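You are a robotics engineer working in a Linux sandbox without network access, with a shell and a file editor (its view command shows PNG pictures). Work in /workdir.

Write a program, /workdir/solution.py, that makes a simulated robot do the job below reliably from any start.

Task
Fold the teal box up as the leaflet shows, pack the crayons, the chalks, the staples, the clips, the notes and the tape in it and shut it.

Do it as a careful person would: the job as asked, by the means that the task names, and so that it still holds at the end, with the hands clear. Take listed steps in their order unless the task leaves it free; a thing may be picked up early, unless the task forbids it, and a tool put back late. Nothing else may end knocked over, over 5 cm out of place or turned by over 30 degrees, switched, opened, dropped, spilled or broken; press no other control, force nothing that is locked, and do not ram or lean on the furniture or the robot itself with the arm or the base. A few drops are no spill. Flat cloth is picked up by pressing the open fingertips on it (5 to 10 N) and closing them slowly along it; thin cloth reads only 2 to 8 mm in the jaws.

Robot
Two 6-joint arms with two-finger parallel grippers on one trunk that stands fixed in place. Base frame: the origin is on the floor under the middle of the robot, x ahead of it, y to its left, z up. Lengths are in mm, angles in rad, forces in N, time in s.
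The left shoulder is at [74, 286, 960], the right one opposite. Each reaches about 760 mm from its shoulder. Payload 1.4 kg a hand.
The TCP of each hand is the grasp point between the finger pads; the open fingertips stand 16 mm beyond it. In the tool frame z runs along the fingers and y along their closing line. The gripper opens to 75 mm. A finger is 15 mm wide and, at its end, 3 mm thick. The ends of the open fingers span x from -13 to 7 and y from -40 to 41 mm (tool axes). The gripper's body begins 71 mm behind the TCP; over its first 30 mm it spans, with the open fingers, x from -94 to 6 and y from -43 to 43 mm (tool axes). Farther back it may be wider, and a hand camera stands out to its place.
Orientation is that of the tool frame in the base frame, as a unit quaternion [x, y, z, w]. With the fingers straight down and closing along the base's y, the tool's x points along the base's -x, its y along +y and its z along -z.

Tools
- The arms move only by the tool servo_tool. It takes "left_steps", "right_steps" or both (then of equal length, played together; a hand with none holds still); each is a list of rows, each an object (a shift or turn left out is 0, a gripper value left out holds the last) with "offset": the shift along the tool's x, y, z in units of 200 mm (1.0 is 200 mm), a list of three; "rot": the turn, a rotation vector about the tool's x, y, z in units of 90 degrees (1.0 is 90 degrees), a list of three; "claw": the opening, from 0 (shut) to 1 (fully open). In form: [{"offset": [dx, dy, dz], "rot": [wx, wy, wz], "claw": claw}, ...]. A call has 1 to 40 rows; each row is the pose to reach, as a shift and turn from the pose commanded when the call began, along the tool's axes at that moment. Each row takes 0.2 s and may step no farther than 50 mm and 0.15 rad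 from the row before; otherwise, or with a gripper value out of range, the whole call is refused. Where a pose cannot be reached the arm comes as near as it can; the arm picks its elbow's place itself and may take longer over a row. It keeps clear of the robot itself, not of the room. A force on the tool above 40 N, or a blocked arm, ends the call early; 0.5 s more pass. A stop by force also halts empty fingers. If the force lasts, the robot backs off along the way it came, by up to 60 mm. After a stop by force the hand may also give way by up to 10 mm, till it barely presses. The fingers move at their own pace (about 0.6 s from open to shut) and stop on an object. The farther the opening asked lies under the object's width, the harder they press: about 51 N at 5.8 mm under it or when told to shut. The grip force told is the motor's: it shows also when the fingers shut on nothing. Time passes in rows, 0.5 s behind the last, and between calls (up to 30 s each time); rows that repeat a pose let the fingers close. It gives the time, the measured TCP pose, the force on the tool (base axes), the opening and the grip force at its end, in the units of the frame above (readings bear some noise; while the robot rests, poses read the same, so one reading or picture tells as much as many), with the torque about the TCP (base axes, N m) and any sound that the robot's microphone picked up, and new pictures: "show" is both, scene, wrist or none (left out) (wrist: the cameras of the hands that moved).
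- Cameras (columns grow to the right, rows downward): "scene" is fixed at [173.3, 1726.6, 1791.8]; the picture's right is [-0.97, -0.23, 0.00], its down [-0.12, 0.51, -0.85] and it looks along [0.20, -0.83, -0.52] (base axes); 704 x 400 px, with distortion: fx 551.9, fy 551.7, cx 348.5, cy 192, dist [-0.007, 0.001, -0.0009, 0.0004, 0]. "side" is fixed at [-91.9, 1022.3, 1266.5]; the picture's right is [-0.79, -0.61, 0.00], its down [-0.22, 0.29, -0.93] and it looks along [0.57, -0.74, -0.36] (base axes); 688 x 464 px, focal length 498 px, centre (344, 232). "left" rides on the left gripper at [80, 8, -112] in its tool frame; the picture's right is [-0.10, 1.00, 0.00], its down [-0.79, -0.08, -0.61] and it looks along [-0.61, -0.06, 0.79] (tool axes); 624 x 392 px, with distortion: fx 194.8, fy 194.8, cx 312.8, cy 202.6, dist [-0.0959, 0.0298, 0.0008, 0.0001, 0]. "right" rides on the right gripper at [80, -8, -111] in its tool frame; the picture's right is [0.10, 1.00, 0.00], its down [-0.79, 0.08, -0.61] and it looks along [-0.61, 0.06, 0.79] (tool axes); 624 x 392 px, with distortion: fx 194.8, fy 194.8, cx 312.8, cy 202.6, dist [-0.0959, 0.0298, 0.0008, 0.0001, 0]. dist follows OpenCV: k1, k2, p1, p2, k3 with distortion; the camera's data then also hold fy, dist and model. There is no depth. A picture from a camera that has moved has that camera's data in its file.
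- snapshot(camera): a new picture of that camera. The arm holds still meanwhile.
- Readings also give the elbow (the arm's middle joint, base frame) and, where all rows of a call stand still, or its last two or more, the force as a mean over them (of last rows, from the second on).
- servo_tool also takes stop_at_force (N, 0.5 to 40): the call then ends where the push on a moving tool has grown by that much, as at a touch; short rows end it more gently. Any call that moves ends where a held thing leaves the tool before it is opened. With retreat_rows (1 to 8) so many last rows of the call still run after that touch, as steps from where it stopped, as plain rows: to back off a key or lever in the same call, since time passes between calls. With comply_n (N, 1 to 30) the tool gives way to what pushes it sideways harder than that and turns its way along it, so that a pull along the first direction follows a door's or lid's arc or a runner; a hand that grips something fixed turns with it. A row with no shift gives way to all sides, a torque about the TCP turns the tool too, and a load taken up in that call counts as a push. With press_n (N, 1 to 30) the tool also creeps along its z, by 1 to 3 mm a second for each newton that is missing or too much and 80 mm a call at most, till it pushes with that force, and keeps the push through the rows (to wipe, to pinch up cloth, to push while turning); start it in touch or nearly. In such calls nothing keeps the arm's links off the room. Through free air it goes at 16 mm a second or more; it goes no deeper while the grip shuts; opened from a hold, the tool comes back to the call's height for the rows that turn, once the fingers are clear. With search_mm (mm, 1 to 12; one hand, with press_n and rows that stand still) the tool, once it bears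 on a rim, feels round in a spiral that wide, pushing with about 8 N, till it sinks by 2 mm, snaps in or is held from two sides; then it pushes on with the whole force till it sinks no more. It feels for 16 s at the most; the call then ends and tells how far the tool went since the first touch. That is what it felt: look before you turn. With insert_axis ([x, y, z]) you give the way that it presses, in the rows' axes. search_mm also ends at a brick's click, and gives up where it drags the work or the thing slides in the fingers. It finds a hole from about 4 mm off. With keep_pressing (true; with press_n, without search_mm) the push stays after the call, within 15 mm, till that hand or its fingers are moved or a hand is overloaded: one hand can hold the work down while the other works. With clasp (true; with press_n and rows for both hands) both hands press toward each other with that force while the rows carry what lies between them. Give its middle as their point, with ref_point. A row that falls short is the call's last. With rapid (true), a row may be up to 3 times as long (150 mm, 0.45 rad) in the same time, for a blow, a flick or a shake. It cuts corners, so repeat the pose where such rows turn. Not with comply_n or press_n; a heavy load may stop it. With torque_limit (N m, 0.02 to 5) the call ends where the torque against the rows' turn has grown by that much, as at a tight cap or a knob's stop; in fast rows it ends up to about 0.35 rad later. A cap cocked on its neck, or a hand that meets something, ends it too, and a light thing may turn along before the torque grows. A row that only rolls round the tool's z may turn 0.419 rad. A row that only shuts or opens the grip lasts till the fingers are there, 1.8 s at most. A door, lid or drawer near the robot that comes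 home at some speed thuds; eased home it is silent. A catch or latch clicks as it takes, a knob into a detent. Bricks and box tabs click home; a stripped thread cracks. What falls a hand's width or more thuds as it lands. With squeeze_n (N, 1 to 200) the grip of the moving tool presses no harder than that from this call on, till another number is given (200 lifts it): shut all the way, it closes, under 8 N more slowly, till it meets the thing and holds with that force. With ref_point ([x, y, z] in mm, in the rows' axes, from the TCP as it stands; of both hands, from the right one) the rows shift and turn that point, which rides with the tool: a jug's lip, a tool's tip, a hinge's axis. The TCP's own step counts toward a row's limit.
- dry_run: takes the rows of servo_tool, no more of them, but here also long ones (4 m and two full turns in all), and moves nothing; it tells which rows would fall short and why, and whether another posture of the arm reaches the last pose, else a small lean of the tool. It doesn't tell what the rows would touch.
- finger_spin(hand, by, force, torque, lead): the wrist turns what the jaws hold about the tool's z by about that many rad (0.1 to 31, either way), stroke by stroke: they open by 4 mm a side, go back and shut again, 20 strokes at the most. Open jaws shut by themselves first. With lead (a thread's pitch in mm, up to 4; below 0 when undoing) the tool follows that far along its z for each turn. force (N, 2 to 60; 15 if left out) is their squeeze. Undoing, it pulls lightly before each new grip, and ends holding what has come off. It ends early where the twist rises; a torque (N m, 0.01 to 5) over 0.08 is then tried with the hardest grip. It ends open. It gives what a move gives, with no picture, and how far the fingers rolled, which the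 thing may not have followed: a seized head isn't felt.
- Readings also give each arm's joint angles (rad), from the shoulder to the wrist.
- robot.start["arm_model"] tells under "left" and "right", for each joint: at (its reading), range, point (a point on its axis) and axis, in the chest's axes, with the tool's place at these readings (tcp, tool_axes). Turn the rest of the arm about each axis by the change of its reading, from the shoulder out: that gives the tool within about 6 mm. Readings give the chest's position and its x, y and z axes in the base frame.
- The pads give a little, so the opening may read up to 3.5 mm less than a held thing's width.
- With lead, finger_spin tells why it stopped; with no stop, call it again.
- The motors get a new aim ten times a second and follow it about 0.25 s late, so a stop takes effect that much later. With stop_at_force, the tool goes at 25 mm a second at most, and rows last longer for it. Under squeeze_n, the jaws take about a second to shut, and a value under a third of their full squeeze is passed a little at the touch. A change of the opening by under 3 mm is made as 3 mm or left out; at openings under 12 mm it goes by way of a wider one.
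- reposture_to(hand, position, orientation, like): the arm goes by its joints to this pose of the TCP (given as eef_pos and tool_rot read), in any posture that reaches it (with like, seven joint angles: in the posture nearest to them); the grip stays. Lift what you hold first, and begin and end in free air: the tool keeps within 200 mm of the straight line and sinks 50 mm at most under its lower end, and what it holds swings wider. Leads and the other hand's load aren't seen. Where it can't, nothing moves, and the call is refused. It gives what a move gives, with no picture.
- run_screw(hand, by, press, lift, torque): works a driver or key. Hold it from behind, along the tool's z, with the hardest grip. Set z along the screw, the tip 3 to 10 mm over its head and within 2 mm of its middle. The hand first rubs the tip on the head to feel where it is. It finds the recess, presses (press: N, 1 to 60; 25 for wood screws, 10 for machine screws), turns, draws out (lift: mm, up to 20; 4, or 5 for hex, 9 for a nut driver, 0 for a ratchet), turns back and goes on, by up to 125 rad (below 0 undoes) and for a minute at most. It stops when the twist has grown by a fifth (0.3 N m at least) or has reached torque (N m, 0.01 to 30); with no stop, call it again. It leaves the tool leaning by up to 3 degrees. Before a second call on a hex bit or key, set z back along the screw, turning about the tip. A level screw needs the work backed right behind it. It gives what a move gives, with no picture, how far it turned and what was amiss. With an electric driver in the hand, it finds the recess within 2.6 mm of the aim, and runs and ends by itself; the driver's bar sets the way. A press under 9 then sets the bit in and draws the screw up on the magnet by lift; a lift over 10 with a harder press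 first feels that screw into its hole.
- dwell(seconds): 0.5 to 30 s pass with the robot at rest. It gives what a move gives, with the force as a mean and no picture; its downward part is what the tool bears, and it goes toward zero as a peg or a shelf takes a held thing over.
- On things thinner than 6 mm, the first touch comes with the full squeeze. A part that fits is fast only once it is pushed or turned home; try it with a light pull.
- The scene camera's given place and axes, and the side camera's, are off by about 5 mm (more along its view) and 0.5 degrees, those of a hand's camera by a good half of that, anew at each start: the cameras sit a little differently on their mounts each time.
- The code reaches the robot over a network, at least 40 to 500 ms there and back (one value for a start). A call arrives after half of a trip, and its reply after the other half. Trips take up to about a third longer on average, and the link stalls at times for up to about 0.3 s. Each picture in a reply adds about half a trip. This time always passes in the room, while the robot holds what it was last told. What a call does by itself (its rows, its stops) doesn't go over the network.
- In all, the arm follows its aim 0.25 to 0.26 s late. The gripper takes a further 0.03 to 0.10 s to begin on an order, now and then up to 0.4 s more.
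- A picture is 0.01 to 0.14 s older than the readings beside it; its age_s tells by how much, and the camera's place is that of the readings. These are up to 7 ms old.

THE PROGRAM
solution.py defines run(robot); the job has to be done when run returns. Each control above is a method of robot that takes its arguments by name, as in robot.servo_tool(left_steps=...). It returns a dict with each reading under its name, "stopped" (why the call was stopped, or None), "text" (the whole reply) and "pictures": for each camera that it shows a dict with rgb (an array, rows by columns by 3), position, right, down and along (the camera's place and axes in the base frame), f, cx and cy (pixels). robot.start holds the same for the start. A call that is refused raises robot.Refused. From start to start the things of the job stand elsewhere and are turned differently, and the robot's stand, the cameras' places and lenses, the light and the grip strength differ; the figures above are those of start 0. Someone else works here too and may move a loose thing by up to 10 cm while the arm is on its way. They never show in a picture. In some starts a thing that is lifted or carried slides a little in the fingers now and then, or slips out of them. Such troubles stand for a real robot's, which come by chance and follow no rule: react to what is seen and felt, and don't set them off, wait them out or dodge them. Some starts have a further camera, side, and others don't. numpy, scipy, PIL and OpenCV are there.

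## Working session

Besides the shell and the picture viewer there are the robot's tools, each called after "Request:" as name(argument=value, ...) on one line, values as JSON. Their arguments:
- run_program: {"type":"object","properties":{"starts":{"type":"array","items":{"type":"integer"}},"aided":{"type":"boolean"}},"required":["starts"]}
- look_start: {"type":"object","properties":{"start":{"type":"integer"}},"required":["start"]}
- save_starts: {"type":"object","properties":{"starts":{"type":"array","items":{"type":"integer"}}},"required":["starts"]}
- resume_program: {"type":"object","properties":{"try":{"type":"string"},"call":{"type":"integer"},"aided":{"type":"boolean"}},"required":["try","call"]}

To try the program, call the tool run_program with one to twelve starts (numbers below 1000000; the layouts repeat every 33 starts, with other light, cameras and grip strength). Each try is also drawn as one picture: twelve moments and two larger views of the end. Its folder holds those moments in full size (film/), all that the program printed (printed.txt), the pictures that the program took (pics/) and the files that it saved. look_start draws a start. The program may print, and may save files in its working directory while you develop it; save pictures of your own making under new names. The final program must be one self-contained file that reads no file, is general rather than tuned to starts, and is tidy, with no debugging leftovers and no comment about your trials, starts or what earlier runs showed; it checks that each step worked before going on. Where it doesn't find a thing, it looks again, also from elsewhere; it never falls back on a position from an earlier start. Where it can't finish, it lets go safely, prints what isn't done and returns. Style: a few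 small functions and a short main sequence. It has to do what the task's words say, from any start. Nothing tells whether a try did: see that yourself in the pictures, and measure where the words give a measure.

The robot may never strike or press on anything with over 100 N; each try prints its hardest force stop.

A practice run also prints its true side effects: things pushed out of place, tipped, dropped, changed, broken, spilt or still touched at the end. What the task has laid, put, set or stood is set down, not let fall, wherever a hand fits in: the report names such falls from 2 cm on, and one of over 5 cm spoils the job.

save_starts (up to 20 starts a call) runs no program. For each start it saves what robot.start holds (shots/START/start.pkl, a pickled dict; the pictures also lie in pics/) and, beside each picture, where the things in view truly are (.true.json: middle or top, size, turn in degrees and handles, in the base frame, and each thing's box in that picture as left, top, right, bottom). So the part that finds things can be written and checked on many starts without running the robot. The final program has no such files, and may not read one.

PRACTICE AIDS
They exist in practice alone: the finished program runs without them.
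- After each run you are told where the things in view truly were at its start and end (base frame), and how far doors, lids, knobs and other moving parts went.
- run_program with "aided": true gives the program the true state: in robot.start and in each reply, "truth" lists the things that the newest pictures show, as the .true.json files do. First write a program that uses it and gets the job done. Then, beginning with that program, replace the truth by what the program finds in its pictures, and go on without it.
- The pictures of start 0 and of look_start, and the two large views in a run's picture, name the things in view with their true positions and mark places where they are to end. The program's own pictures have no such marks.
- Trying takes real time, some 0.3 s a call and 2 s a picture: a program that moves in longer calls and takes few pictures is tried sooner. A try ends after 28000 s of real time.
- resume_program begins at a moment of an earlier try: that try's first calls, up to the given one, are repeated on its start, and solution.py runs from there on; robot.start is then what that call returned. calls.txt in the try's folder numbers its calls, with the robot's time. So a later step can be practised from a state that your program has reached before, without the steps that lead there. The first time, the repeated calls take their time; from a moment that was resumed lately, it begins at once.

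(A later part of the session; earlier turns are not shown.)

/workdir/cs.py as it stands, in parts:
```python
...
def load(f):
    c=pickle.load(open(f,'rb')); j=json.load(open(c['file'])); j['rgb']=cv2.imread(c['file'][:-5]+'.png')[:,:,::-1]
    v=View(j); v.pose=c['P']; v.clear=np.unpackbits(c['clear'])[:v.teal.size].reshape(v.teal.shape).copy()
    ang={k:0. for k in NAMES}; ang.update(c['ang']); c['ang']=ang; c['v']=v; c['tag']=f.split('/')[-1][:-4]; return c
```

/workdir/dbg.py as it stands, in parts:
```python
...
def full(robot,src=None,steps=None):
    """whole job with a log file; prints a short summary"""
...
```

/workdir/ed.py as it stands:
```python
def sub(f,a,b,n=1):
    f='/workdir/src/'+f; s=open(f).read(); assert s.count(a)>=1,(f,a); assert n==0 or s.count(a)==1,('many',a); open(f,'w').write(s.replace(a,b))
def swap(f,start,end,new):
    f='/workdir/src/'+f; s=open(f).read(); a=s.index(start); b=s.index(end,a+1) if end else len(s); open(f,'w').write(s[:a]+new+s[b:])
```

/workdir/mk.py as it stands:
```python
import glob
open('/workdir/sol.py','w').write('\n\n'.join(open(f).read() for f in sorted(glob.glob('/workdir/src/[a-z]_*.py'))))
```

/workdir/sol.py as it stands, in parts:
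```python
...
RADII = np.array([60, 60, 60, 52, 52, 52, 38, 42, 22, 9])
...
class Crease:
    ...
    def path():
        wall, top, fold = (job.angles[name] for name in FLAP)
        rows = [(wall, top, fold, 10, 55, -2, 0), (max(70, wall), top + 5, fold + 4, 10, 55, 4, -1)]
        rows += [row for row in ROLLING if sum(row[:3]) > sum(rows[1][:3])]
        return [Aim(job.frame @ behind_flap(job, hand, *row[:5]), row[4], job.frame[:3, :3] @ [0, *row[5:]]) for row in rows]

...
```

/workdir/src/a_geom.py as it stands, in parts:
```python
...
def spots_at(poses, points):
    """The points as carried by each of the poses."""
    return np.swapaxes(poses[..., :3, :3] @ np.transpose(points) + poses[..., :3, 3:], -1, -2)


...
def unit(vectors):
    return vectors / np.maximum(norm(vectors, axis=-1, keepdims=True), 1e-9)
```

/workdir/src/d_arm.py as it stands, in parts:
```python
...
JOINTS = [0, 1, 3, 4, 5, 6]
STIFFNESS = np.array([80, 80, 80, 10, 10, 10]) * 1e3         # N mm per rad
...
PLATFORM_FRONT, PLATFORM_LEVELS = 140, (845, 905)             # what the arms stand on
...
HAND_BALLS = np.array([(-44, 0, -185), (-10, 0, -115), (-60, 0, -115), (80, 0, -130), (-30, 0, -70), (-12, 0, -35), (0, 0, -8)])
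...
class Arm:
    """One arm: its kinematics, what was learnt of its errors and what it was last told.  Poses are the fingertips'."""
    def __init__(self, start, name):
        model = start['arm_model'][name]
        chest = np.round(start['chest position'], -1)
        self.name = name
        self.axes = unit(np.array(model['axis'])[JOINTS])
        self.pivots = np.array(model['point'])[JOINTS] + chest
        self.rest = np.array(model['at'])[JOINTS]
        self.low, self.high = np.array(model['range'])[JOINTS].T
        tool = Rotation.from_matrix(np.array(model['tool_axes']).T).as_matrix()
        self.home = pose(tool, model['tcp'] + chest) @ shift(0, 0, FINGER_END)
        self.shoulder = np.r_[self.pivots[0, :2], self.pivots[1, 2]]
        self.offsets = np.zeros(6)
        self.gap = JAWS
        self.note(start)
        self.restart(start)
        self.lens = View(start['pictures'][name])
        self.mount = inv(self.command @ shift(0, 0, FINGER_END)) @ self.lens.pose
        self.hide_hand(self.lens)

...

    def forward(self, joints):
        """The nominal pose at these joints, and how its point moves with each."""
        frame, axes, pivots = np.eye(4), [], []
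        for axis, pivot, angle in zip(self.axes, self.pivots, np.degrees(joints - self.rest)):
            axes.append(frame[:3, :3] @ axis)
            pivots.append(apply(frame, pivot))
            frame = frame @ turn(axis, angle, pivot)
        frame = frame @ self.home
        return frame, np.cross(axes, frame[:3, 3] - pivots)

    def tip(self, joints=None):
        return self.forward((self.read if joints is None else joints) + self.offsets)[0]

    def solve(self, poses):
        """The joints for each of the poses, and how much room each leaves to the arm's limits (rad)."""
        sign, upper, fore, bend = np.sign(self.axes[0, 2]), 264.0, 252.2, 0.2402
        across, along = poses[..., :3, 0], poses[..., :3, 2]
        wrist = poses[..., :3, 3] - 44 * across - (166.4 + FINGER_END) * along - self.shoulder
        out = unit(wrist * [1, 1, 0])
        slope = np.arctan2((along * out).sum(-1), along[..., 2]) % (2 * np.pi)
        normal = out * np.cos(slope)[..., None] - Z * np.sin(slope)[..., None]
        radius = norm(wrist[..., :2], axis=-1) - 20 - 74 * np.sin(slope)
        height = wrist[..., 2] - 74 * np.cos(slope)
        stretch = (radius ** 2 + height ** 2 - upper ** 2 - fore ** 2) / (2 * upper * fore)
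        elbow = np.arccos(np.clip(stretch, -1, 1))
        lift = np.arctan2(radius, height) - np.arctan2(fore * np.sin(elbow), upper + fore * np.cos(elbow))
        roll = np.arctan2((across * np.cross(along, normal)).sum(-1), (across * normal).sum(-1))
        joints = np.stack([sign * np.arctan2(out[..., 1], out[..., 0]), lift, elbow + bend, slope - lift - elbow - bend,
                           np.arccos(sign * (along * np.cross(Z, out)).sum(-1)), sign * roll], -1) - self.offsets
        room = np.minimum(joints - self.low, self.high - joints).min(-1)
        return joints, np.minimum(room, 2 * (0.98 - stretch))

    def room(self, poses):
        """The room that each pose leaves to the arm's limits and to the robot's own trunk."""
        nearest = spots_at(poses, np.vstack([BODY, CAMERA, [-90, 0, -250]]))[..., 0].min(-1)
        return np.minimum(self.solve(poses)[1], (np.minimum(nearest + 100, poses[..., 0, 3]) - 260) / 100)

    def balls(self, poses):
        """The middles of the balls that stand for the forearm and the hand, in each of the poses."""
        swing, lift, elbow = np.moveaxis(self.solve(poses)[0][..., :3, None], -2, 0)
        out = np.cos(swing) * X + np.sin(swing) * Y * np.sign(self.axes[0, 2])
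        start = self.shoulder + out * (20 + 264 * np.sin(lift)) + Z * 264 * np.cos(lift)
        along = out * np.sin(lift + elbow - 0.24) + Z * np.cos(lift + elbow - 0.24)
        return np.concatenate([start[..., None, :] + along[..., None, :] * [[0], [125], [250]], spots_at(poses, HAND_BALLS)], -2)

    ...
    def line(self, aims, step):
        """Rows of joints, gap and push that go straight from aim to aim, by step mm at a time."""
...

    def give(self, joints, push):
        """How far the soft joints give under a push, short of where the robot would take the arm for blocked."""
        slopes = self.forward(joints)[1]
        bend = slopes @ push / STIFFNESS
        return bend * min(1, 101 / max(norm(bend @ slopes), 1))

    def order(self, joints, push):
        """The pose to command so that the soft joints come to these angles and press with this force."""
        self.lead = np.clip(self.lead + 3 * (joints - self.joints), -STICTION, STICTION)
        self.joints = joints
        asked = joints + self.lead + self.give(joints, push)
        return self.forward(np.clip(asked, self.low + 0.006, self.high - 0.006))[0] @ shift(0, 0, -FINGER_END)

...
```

Request:
run_program(starts=[8,1,2], aided=true)

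```text
start 8: the program ran to its end; ended at 157 s after 332 calls; force stops 0; side effects: none; picture: runs/086_start8/film.png
truly, at the start (base frame, mm): teal box middle [283.0, 97.0, 741.0], turned -91.0 degrees; crayons middle [351.0, -266.0, 761.0], turned 90.0 degrees; teal box inside top [284.0, 97.0, 743.0], turned -91.0 degrees; chalks middle [351.0, -156.0, 761.0], turned 90.0 degrees; staples middle [439.0, -266.0, 760.0], turned 90.0 degrees; clips middle [439.0, -156.0, 761.0], turned 90.0 degrees; notes middle [527.0, -265.0, 761.0], turned 90.0 degrees; tape middle [527.0, -155.0, 761.0], turned 90.0 degrees; teal box right side middle [281.0, -32.0, 741.0], turned to 0.0 degrees (shut 90.0, open 0.0); teal box front wall middle [186.0, 99.0, 741.0], turned to -0.0 degrees (shut 90.0, open 0.0); teal box right front ear middle [182.0, -30.0, 741.0], turned to -0.0 degrees (shut 90.0, open 0.0); order board middle [439.0, -211.0, 746.0], turned 90.0 degrees; teal box back wall middle [379.0, 96.0, 741.0], turned to -0.0 degrees (shut 90.0, open 0.0); teal box right back ear middle [377.0, -33.0, 741.0], turned to 0.0 degrees (shut 90.0, open 0.0); teal box wall top middle [160.0, 99.0, 741.0], turned to -0.0 degrees (shut 90.0, open 0.0); teal box inner wall middle [135.0, 99.0, 741.0], turned to -0.0 degrees (shut 90.0, open 0.0)
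truly, at the end (base frame, mm): teal box middle [283.0, 97.0, 741.0], turned -91.0 degrees; crayons middle [351.0, -266.0, 761.0], turned 90.0 degrees; teal box inside top [284.0, 97.0, 743.0], turned -91.0 degrees; chalks middle [351.0, -156.0, 761.0], turned 90.0 degrees; staples middle [439.0, -266.0, 760.0], turned 90.0 degrees; clips middle [439.0, -156.0, 761.0], turned 90.0 degrees; notes middle [527.0, -265.0, 761.0], turned 90.0 degrees; tape middle [527.0, -155.0, 761.0], turned 90.0 degrees; teal box left back ear middle [381.0, 225.0, 741.0], turned to 0.0 degrees (shut 90.0, open 0.0); teal box left side middle [284.0, 227.0, 741.0], turned to 0.0 degrees (shut 90.0, open 0.0); order board middle [439.0, -211.0, 746.0], turned 90.0 degrees; teal box left lid wing middle [475.0, 214.0, 741.0], turned to 0.0 degrees (shut 90.0, open 0.0); leaflet middle [608.0, 462.0, 873.0], turned -89.0 degrees; teal box left front ear middle [185.0, 228.0, 741.0], turned to -0.0 degrees (shut 90.0, open 0.0); teal box back wall middle [379.0, 96.0, 741.0], turned to -0.0 degrees (shut 90.0, open 0.0); teal box lid middle [471.0, 95.0, 741.0], turned to -0.0 degrees (shut 90.0, open 0.0)
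truly, parts that move: teal box right side turns from 90 (shut) to 0 (open) degrees: 0 at the start, 0 to 0 on the way, 0 at the end; teal box front wall turns from 90 (shut) to 0 (open) degrees: -0 at the start, -0 to -0 on the way, -0 at the end; teal box right front ear turns from 90 (shut) to 0 (open) degrees: -0 at the start, -0 to -0 on the way, -0 at the end; teal box back wall turns from 90 (shut) to 0 (open) degrees: -0 at the start, -0 to -0 on the way, -0 at the end; teal box right back ear turns from 90 (shut) to 0 (open) degrees: 0 at the start, 0 to 0 on the way, 0 at the end; teal box wall top turns from 90 (shut) to 0 (open) degrees: -0 at the start, -0 to -0 on the way, -0 at the end; teal box inner wall turns from 90 (shut) to 0 (open) degrees: -0 at the start, -0 to -0 on the way, -0 at the end; teal box left back ear turns from 90 (shut) to 0 (open) degrees: 0 at the start, 0 to 0 on the way, 0 at the end
every row is in reach
right hand would fall short: row 3 (row 3: the arm would meet the robot's body; short by 4.0 mm and 0.0 rad; no clear posture reaches the last pose from here; it does with the tool turned by [-0.192, 0.157, -0.07] rad about the base axes)
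left hand would fall short: row 3 (row 3: the arm would meet the robot's body; short by 10.0 mm and 0.035 rad; no clear posture reaches the last pose from here; it does with the tool turned by [0.0, 0.175, 0.192] rad about the base axes)
every row is in reach
every row is in reach

start 1: the program ran to its end; ended at 69 s after 332 calls; force stops 0; side effects: none; picture: runs/086_start1/film.png
truly, at the start (base frame, mm): teal box middle [431.0, 255.0, 741.0], turned -61.0 degrees; crayons middle [422.0, -102.0, 761.0], turned 99.0 degrees; teal box inside top [432.0, 256.0, 743.0], turned -61.0 degrees; chalks middle [406.0, 7.0, 761.0], turned 99.0 degrees; staples middle [509.0, -88.0, 760.0], turned 99.0 degrees; clips middle [493.0, 20.0, 761.0], turned 99.0 degrees; notes middle [596.0, -75.0, 761.0], turned 99.0 degrees; tape middle [580.0, 34.0, 761.0], turned 99.0 degrees; yellow t-shirt middle [402.0, -696.0, 766.0], its own corners (two of the hem, then the upper outer ends) [[420.0, -704.0, 741.0], [386.0, -645.0, 741.0], [364.0, -609.0, 745.0], [468.0, -769.0, 741.0]], the middle of its top edge [402.0, -581.0, 741.0], 24% lying open; teal box inner wall middle [302.0, 183.0, 741.0], turned to 0.0 degrees (shut 90.0, open 0.0); teal box wall top middle [324.0, 195.0, 741.0], turned to -0.0 degrees (shut 90.0, open 0.0); teal box front wall middle [347.0, 208.0, 741.0], turned to -0.0 degrees (shut 90.0, open 0.0); teal box right front ear middle [408.0, 94.0, 741.0], turned to -0.0 degrees (shut 90.0, open 0.0); teal box left front ear middle [281.0, 319.0, 741.0], turned to -0.0 degrees (shut 90.0, open 0.0); teal box right side middle [494.0, 143.0, 741.0], turned to 0.0 degrees (shut 90.0, open 0.0); teal box left side middle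 [367.0, 368.0, 741.0], turned to 0.0 degrees (shut 90.0, open 0.0)
truly, at the end (base frame, mm): teal box middle [431.0, 255.0, 741.0], turned -61.0 degrees; crayons middle [422.0, -102.0, 761.0], turned 99.0 degrees; teal box inside top [432.0, 256.0, 743.0], turned -61.0 degrees; chalks middle [406.0, 7.0, 761.0], turned 99.0 degrees; staples middle [509.0, -88.0, 760.0], turned 99.0 degrees; clips middle [493.0, 20.0, 761.0], turned 99.0 degrees; notes middle [596.0, -75.0, 761.0], turned 99.0 degrees; tape middle [580.0, 34.0, 761.0], turned 99.0 degrees; teal box left side middle [367.0, 368.0, 741.0], turned to 0.0 degrees (shut 90.0, open 0.0); teal box left front ear middle [281.0, 319.0, 741.0], turned to -0.0 degrees (shut 90.0, open 0.0); teal box left back ear middle [451.0, 415.0, 741.0], turned to 0.0 degrees (shut 90.0, open 0.0); teal box front wall middle [347.0, 208.0, 741.0], turned to -0.0 degrees (shut 90.0, open 0.0); teal box back wall middle [515.0, 303.0, 741.0], turned to -0.0 degrees (shut 90.0, open 0.0); teal box wall top middle [324.0, 195.0, 741.0], turned to -0.0 degrees (shut 90.0, open 0.0); teal box inner wall middle [302.0, 183.0, 741.0], turned to 0.0 degrees (shut 90.0, open 0.0); teal box left lid wing middle [539.0, 453.0, 741.0], turned to 0.0 degrees (shut 90.0, open 0.0)
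truly, parts that move: teal box inner wall turns from 90 (shut) to 0 (open) degrees: 0 at the start, 0 to 0 on the way, 0 at the end; teal box wall top turns from 90 (shut) to 0 (open) degrees: -0 at the start, -0 to -0 on the way, -0 at the end; teal box front wall turns from 90 (shut) to 0 (open) degrees: -0 at the start, -0 to -0 on the way, -0 at the end; teal box right front ear turns from 90 (shut) to 0 (open) degrees: -0 at the start, -0 to -0 on the way, -0 at the end; teal box left front ear turns from 90 (shut) to 0 (open) degrees: -0 at the start, -0 to -0 on the way, -0 at the end; teal box right side turns from 90 (shut) to 0 (open) degrees: 0 at the start, 0 to 0 on the way, 0 at the end; teal box left side turns from 90 (shut) to 0 (open) degrees: 0 at the start, 0 to 0 on the way, 0 at the end; teal box left back ear turns from 90 (shut) to 0 (open) degrees: 0 at the start, 0 to 0 on the way, 0 at the end
every row is in reach
right hand would fall short: row 1, 2, 3 (row 1: joint 4 at its end (1 is at the shoulder); short by 25.0 mm and 0.017 rad; another posture of the arm reaches the last pose)
every row is in reach
every row is in reach
every row is in reach

start 2: the program ran to its end; ended at 25 s after 332 calls; force stops 0; side effects: none; picture: runs/086_start2/film.png
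truly, at the start (base frame, mm): teal box middle [356.0, 116.0, 741.0], turned -103.0 degrees; crayons middle [449.0, -141.0, 761.0], turned 9.0 degrees; teal box inside top [357.0, 115.0, 743.0], turned -103.0 degrees; chalks middle [558.0, -123.0, 761.0], turned 9.0 degrees; staples middle [464.0, -228.0, 760.0], turned 9.0 degrees; clips middle [572.0, -210.0, 761.0], turned 9.0 degrees; notes middle [478.0, -315.0, 761.0], turned 10.0 degrees; tape middle [587.0, -297.0, 761.0], turned 10.0 degrees; teal box right front ear middle [230.0, 12.0, 741.0], turned to -0.0 degrees (shut 90.0, open 0.0); teal box right side middle [326.0, -10.0, 741.0], turned to 0.0 degrees (shut 90.0, open 0.0); teal box front wall middle [261.0, 137.0, 741.0], turned to -0.0 degrees (shut 90.0, open 0.0); teal box wall top middle [236.0, 143.0, 741.0], turned to -0.0 degrees (shut 90.0, open 0.0); teal box inner wall middle [211.0, 149.0, 741.0], turned to -0.0 degrees (shut 90.0, open 0.0); teal box right back ear middle [420.0, -32.0, 741.0], turned to 0.0 degrees (shut 90.0, open 0.0); teal box back wall middle [450.0, 94.0, 741.0], turned to -0.0 degrees (shut 90.0, open 0.0); teal box left front ear middle [288.0, 264.0, 741.0], turned to -0.0 degrees (shut 90.0, open 0.0)
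truly, at the end (base frame, mm): teal box middle [356.0, 116.0, 741.0], turned -103.0 degrees; crayons middle [449.0, -141.0, 761.0], turned 9.0 degrees; teal box inside top [357.0, 115.0, 743.0], turned -103.0 degrees; chalks middle [558.0, -123.0, 761.0], turned 9.0 degrees; staples middle [464.0, -228.0, 760.0], turned 9.0 degrees; clips middle [572.0, -210.0, 761.0], turned 9.0 degrees; notes middle [478.0, -315.0, 761.0], turned 10.0 degrees; tape middle [587.0, -297.0, 761.0], turned 10.0 degrees; teal box left front ear middle [288.0, 264.0, 741.0], turned to -0.0 degrees (shut 90.0, open 0.0); teal box left side middle [385.0, 241.0, 741.0], turned to 0.0 degrees (shut 90.0, open 0.0); teal box left back ear middle [478.0, 220.0, 741.0], turned to 0.0 degrees (shut 90.0, open 0.0); order board middle [518.0, -219.0, 746.0], turned 9.0 degrees; teal box front wall middle [261.0, 137.0, 741.0], turned to -0.0 degrees (shut 90.0, open 0.0); teal box wall top middle [236.0, 143.0, 741.0], turned to -0.0 degrees (shut 90.0, open 0.0); teal box inner wall middle [211.0, 149.0, 741.0], turned to -0.0 degrees (shut 90.0, open 0.0); teal box left lid wing middle [569.0, 188.0, 741.0], turned to 0.0 degrees (shut 90.0, open 0.0)
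truly, parts that move: teal box right front ear turns from 90 (shut) to 0 (open) degrees: -0 at the start, -0 to -0 on the way, -0 at the end; teal box right side turns from 90 (shut) to 0 (open) degrees: 0 at the start, 0 to 0 on the way, 0 at the end; teal box front wall turns from 90 (shut) to 0 (open) degrees: -0 at the start, -0 to -0 on the way, -0 at the end; teal box wall top turns from 90 (shut) to 0 (open) degrees: -0 at the start, -0 to -0 on the way, -0 at the end; teal box inner wall turns from 90 (shut) to 0 (open) degrees: -0 at the start, -0 to -0 on the way, -0 at the end; teal box right back ear turns from 90 (shut) to 0 (open) degrees: 0 at the start, 0 to 0 on the way, 0 at the end; teal box back wall turns from 90 (shut) to 0 (open) degrees: -0 at the start, -0 to -0 on the way, -0 at the end; teal box left front ear turns from 90 (shut) to 0 (open) degrees: -0 at the start, -0 to -0 on the way, -0 at the end
every row is in reach
right hand would fall short: row 1, 2, 3 (row 1: joint 4 at its end (1 is at the shoulder); short by 33.0 mm and 0.035 rad; another posture of the arm reaches the last pose)
every row is in reach
every row is in reach
every row is in reach
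```

```bash
cd /workdir; cat > dry1.py <<'E'
from dbg import *
import glob,re,collections
import matplotlib; matplotlib.use('Agg'); import matplotlib.pyplot as plt
rows=[]; C=collections.Counter()
for f in glob.glob('runs/086*/dry.pkl'):
    out,arms=pickle.load(open(f,'rb')); A={a.name:a for a in arms}
    for name,T,q,text in out:
        C[re.sub(r'[-\d.]+','#',text)[:90]]+=1
        body="robot's body" in text
        if 'every row' in text or body: rows.append((A[name],T,q,body,text))
print(C.most_common(12))
pickle.dump(rows,open('dry_all.pkl','wb'))
B=np.array([a.balls(T) for a,T,*_ in rows]); y=np.array([r[3] for r in rows]); s=np.array([np.sign(r[0].shoulder[1]) for r in rows])
fig,ax=plt.subplots(2,4,figsize=(16,9))
for i,k in enumerate((2,3,5,6)):
    ax[0,i].scatter(B[:,k,0],B[:,k,1]*s,c=np.where(y,'r','b'),s=6); ax[1,i].scatter(B[:,k,0],B[:,k,2],c=np.where(y,'r','b'),s=6); ax[0,i].set_title(str(k))
plt.tight_layout(); plt.savefig('v/a.png',dpi=80)
E
python3 dry1.py
```

```text
Traceback (most recent call last):
  File "/workdir/dry1.py", line 3, in <module>
    import matplotlib; matplotlib.use('Agg'); import matplotlib.pyplot as plt
    ^^^^^^^^^^^^^^^^^
ModuleNotFoundError: No module named 'matplotlib'
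```

```bash
cd /workdir; cat > dry1.py <<'E'
from dbg import *
import glob,re,collections
rows=[]; C=collections.Counter()
for f in glob.glob('runs/086*/dry.pkl'):
    out,arms=pickle.load(open(f,'rb')); A={a.name:a for a in arms}
    for name,T,q,text in out:
        C[re.sub(r'[-\d.]+','#',text)[:90]]+=1
        body="row 3: the arm would meet the robot's body" in text
        if 'every row' in text or body: rows.append((A[name],T,q,body,text))
for k,v in C.most_common(8): print(v,k)
B=np.array([np.vstack([a.balls(T),T[:3,3]]) for a,T,*_ in rows]); y=np.array([r[3] for r in rows]); s=np.array([np.sign(r[0].shoulder[1]) for r in rows])
pickle.dump((np.array([r[1] for r in rows]),B,y,s,[r[4] for r in rows]),open('dry_all.pkl','wb'))
im=np.full((900,1400,3),255,np.uint8)
for i,k in enumerate((2,3,5,6)):
    for b,yy,ss in zip(B[:,k],y,s):
        c=(0,0,255) if yy else (255,100,0)
        cv2.circle(im,(int(i*350+b[0]*.7),int(300-b[1]*ss*.6)),2,c,-1); cv2.circle(im,(int(i*350+b[0]*.7),int(880-(b[2]-700)*.9)),2,c,-1)
    for x in (0,100,200,300): cv2.line(im,(int(i*350+x*.7),0),(int(i*350+x*.7),900),(200,200,200))
for yy in (-200,0,200,400): cv2.line(im,(0,int(300-yy*.6)),(1400,int(300-yy*.6)),(200,200,200))
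for z in (800,900,1000): cv2.line(im,(0,int(880-(z-700)*.9)),(1400,int(880-(z-700)*.9)),(200,200,200))
cv2.imwrite('v/a.png',im); print(len(y),y.sum())
E
python3 dry1.py
```

```text
686 every row is in reach
110 left hand would fall short: row # (row #: the arm would meet the robot's body; short by # 
93 right hand would fall short: row # (row #: the arm would meet the robot's body; short by #
28 right hand would fall short: row #, #, # (row #: joint # at its end (# is at the shoulder)
22 right hand would fall short: row #, # (row #: joint # at its end (# is at the shoulder); s
20 left hand would fall short: row #, #, # (row #: joint # at its end (# is at the shoulder);
17 left hand would fall short: row #, # (row #: joint # at its end (# is at the shoulder); sh
9 left hand would fall short: row # (row #: joint # at its end (# is at the shoulder); short
889 203
```

View /workdir/v/a.png

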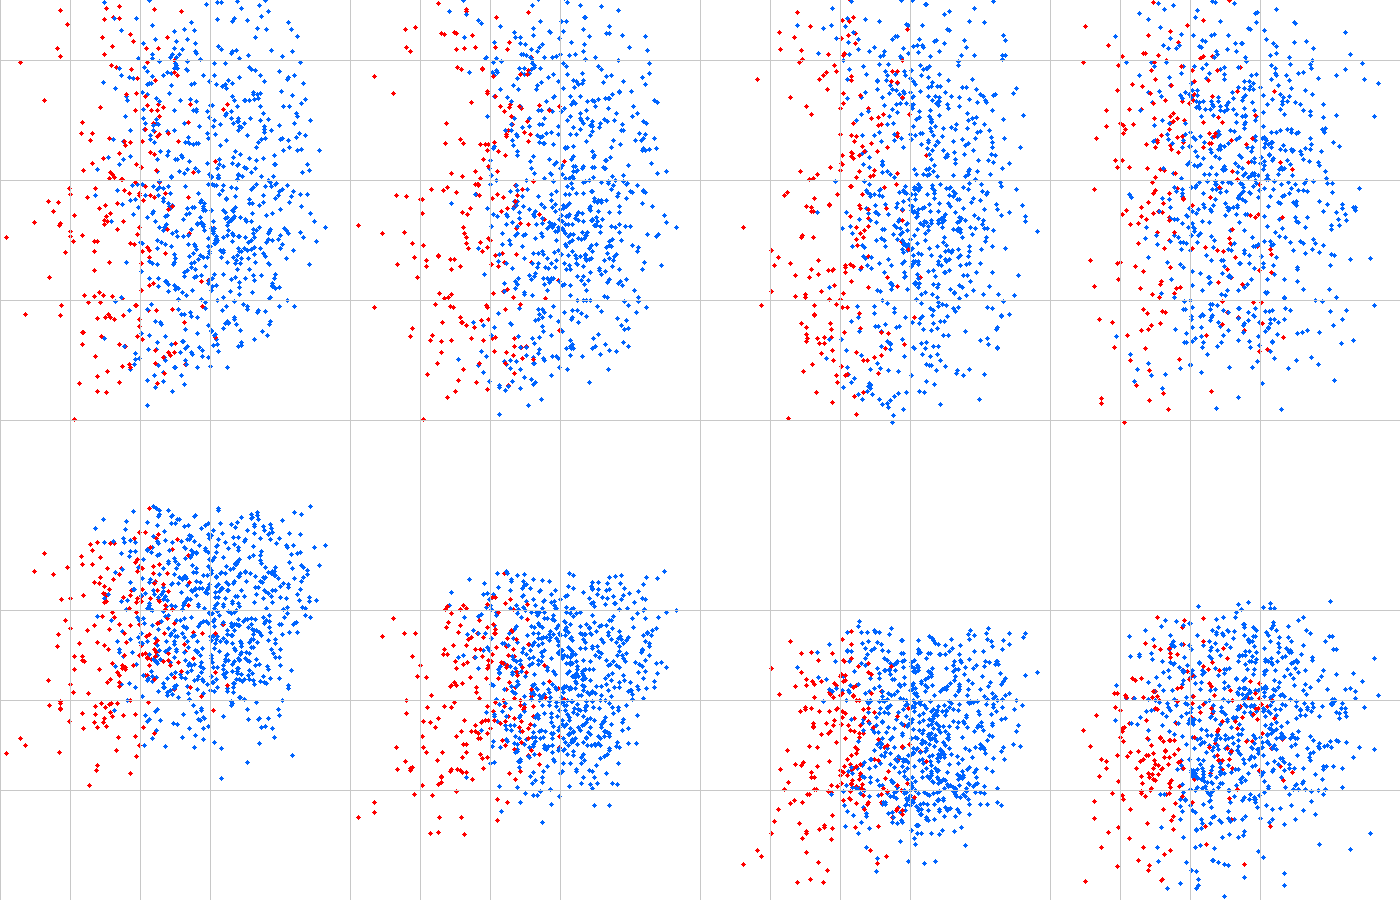

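```bash
cd /workdir; cat > dry2.py <<'E'
from dbg import *
T,B,y,s,texts=pickle.load(open('dry_all.pkl','rb')); B=B[:,:10]
def clear(p,R=RADII):
    x0,z0,z1=p[:3]
    d=np.hypot(np.maximum(B[...,0]-x0,0),np.maximum(np.maximum(z0-B[...,2],B[...,2]-z1),0))-R
    return d
def loss(p):
    c=clear(p,RADII+p[3:13]).min(1); return np.logaddexp(0,np.where(y,c,-c)/4).sum()+.003*(p[3:]**2).sum()
for f in (lambda p:loss(np.r_[p,np.zeros(10)]),):
    r=minimize(f,[140,845,905],method='Nelder-Mead'); c=clear(r.x).min(1); print(r.x,r.fun,((c<0)!=y).sum(),np.sort(c[y])[::-1][:12],np.sort(c[~y])[:12])
r=minimize(loss,np.r_[r.x,np.zeros(10)],method='Powell'); D=clear(r.x,RADII+r.x[3:]); c=D.min(1); print(r.x,r.fun,((c<0)!=y).sum(),np.sort(c[y])[::-1][:12],np.sort(c[~y])[:12],np.bincount(D[y].argmin(1)))
for i in np.where(y)[0][np.argsort(-c[y])[:8]]: print(c[i].round(),s[i],T[i][:3,3],B[i,2],B[i,3],B[i,6],texts[i][60:140])
E
python3 dry2.py
```

```text
[175.8 849.8 838.1] 258.5291935787309 77 [45.7 22.3 21.7 20.7 20.4 19.6 19.3 18.8 17.3 17.1 17.  15.6] [-27.6 -23.  -21.  -20.4 -19.4 -19.2 -17.3 -16.1 -16.1 -15.5 -14.2 -13.6]
[163.6 812.9 842.3  -0.   -0.   -9.7 -20.1  -2.9 -10.  -15.1  26.5  -0.   26.1] 100.0022932095799 37 [31.7 18.2 12.   9.9  7.4  6.4  3.5  3.5  3.1  2.1  1.6  1.5] [-29.3 -12.   -9.5  -8.4  -7.2  -6.   -5.6  -5.4  -5.2  -4.   -3.1  -2.6] [ 0  0 17 26 18 10 43 82  0  7]
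32.0 1.0 [231.  304.2 830.7] [ 253.6  374.5 1078.3] [ 253.8  375.3 1005.6] [149.2 302.2 959.6]  the robot's body; short by 4.0 mm and 0.0 rad; no clear posture reaches the las
18.0 -1.0 [ 233.3 -197.8  840.2] [ 116.9 -278.3 1059.6] [ 162.6 -261.1 1005. ] [  93.9 -232.8  891.6] t the robot's body; short by 53.0 mm and 0.087 rad; no clear posture reaches the
12.0 1.0 [222.2 -74.4 663.8] [249.5 -87.3 924.5] [245.1 -78.9 852.5] [ 161.5 -155.5  778. ]  the robot's body; short by 47.0 mm and 0.052 rad; no clear posture reaches the 
10.0 -1.0 [ 257.8 -311.1  661.8] [ 250.  -379.4  911.7] [ 254.8 -382.   838.2] [ 189.4 -272.3  792.6] t the robot's body; short by 6.0 mm and 0.017 rad; no clear posture reaches the 
7.0 -1.0 [ 218.8 -289.8  786.6] [ 219.6 -293.5 1048.2] [ 232.7 -293.   976.3] [ 119.  -292.1  902.2] t the robot's body; short by 23.0 mm and 0.0 rad; no clear posture reaches the l
6.0 -1.0 [ 213.1 -137.8  826.2] [ 198.8 -173.9 1085.9] [ 203.1 -169.6 1013.5] [172.3 -54.9 947.8] t the robot's body; short by 4.0 mm and 0.017 rad; no clear posture reaches the 
4.0 -1.0 [ 267.8 -203.   696.8] [ 240.8 -277.   944. ] [ 257.8 -275.4  872.4] [ 190.  -168.5  823.6] t the robot's body; short by 5.0 mm and 0.017 rad; no clear posture reaches the 
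3.0 1.0 [243.4 291.1 854.4] [ 131.8  226.8 1066.5] [145.3 210.  995.7] [103.1 232.6 868.8]  the robot's body; short by 25.0 mm and 0.07 rad; no clear posture reaches the l
```

```bash
cd /workdir; cat >> dry2.py <<'E'
print()
pts=spots_at(T,np.vstack([BODY,CAMERA,[-90,0,-250]])); old=np.minimum(pts[...,0].min(1)+100,T[:,0,3])-260
print('old',[(m,((old>m)&y).sum(),((old<=m)&~y).sum()) for m in (0,8,20,30)])
R=RADII[3:]; H=B[:,3:]
for z0,z1 in ((800,900),(780,880),(820,900),(800,950),(800,860)):
  for extra in (0,15):
    d=(np.hypot(np.maximum(H[...,0]-140,0),np.maximum(np.maximum(z0-H[...,2],H[...,2]-z1),0))-R-extra*np.array([0,0,0,0,1,1,1])).min(1)
    print(z0,z1,extra,[(m,int(((d>m)&y).sum()),int(((d<=m)&~y).sum())) for m in (0,10,20,30,40,50)])
for z0,z1 in ((800,900),(780,880),(820,900)):
    d=np.hypot(np.maximum(pts[...,0]-140,0),np.maximum(np.maximum(z0-pts[...,2],pts[...,2]-z1),0)).min(1)
    print('pts',z0,z1,[(m,int(((d>m)&y).sum()),int(((d<=m)&~y).sum())) for m in (10,20,30,40,50)])
E
python3 dry2.py | tail -14
```

```text
old [(0, np.int64(4), np.int64(200)), (8, np.int64(2), np.int64(239)), (20, np.int64(1), np.int64(300)), (30, np.int64(1), np.int64(337))]
800 900 0 [(0, 51, 40), (10, 36, 60), (20, 22, 99), (30, 9, 144), (40, 3, 183), (50, 1, 235)]
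800 900 15 [(0, 50, 41), (10, 34, 60), (20, 16, 99), (30, 6, 147), (40, 1, 191), (50, 1, 239)]
780 880 0 [(0, 54, 31), (10, 37, 53), (20, 25, 81), (30, 14, 127), (40, 4, 166), (50, 1, 220)]
780 880 15 [(0, 52, 32), (10, 35, 54), (20, 18, 84), (30, 7, 130), (40, 2, 176), (50, 1, 233)]
820 900 0 [(0, 54, 40), (10, 41, 58), (20, 23, 95), (30, 9, 139), (40, 4, 178), (50, 1, 227)]
820 900 15 [(0, 53, 41), (10, 39, 58), (20, 18, 95), (30, 7, 142), (40, 2, 186), (50, 1, 231)]
800 950 0 [(0, 43, 64), (10, 28, 87), (20, 15, 123), (30, 8, 168), (40, 3, 200), (50, 1, 246)]
800 950 15 [(0, 43, 64), (10, 25, 87), (20, 12, 123), (30, 6, 169), (40, 1, 203), (50, 1, 248)]
800 860 0 [(0, 68, 17), (10, 46, 37), (20, 32, 64), (30, 18, 102), (40, 9, 141), (50, 2, 188)]
800 860 15 [(0, 64, 17), (10, 40, 38), (20, 25, 66), (30, 10, 106), (40, 2, 148), (50, 2, 206)]
pts 800 900 [(10, 42, 53), (20, 20, 78), (30, 13, 128), (40, 3, 176), (50, 1, 232)]
pts 780 880 [(10, 43, 45), (20, 28, 69), (30, 12, 112), (40, 4, 162), (50, 3, 217)]
pts 820 900 [(10, 49, 51), (20, 30, 73), (30, 14, 118), (40, 5, 169), (50, 4, 218)]
```

```bash
cd /workdir; python3 - <<'E'
from ed import *
swap('d_arm.py','    def forward(self, joints):','    def tip(self','''    def forward(self, joints):
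        """The nominal poses at these joints, and how their points move with each joint."""
        frame, rates = np.eye(4), []
        for twist, angle in zip(self.twists, np.moveaxis(joints - self.rest, -1, 0)[..., None, None]):
            frame = frame @ (np.eye(4) + np.sin(angle) * twist + (1 - np.cos(angle)) * twist @ twist)
            rates.append((frame, twist))
        end = frame @ self.home
        return end, np.stack([(link @ twist @ np.linalg.solve(link, end[..., 3:]))[..., :3, 0] for link, twist in rates], -2)

''')
swap('d_arm.py',"        self.axes = unit(","        self.rest =",'''        axes, pivots = unit(np.array(model['axis'])[JOINTS]), np.array(model['point'])[JOINTS] + chest
        self.twists = [np.vstack([np.c_[np.cross(np.eye(3), axis), np.cross(pivot, axis)], np.zeros(4)])
                       for axis, pivot in zip(axes, pivots)]
        self.sign = np.sign(axes[0, 2])
''')
sub('d_arm.py',"np.r_[self.pivots[0, :2], self.pivots[1, 2]]","np.r_[pivots[0, :2], pivots[1, 2]]")
sub('d_arm.py',"sign, upper, fore, bend = np.sign(self.axes[0, 2]), 264.0","sign, upper, fore, bend = self.sign, 264.0")
sub('d_arm.py',"np.sign(self.axes[0, 2])","self.sign",0)
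swap('d_arm.py','    def room(self, poses):','    def balls(self','''    def told(self, poses, down):
        """Where the fingertips are told to go, so that they bear down with this force in each of the poses."""
        joints = self.solve(poses)[0]
        return self.tip(joints + self.give(joints, -down * Z)) if down else poses

    def room(self, poses, down=0):
        """The room that each pose leaves to the arm's limits and, when it bears down, to the platform."""
        x, _, z = np.moveaxis(spots_at(self.told(poses, down), HAND_BALLS), -1, 0)
        free = np.hypot(np.maximum(x - PLATFORM_FRONT, 0), np.maximum(abs(z - 830) - 30, 0)) - np.maximum(RADII[3:], 37)
        return np.minimum(self.solve(poses)[1], (free.min(-1) - 32) / 100)

''')
swap('d_arm.py','    def give(self','    def order(self','''    def give(self, joints, push):
        """How far the soft joints give under a push, short of where the robot would take the arm for blocked."""
        slopes = self.forward(joints)[1]
        bend = slopes @ push / STIFFNESS
        return bend * np.minimum(1, 101 / np.maximum(norm(bend[..., None, :] @ slopes, axis=-1), 1))

''')
E
python3 mk.py; python3 - <<'E'
import sys,time; sys.path.insert(0,'/workdir')
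import pickle,numpy as np,sol,importlib.util,glob
s=pickle.load(open('/workdir/shots/0/start.pkl','rb'))
open('/tmp/old.py','w').write('\n\n'.join(open(f).read() for f in sorted(glob.glob('/workdir/src_085/[a-z]_*.py')))); sys.path.insert(0,'/tmp'); import old
a,b=sol.Arm(s,'right'),old.Arm(s,'right'); q=a.rest+np.random.randn(6)*.3
print(abs(a.forward(q)[0]-b.forward(q)[0]).max(),abs(a.forward(q)[1]-b.forward(q)[1]).max(),a.give(q,np.array([0,3,-25.])),b.give(q,np.array([0,3,-25.])))
for o in (a,b):
    t=time.time(); [o.forward(q) for _ in range(200)]; print((time.time()-t)/200)
P=a.tip(a.rest+np.random.randn(200,44,2,6)*.2); t=time.time(); a.room(P,20); print(time.time()-t); t=time.time(); b.room(P); print(time.time()-t)
E
```

```text
2.2737367544323206e-13 3.126388037344441e-13 [0.00700889 0.07553834 0.08625129 0.28034022 0.12819698 0.0110261 ] [0.00700889 0.07553834 0.08625129 0.28034022 0.12819698 0.0110261 ]
0.0004288053512573242
0.0011125445365905763
0.44719982147216797
0.17124080657958984
```

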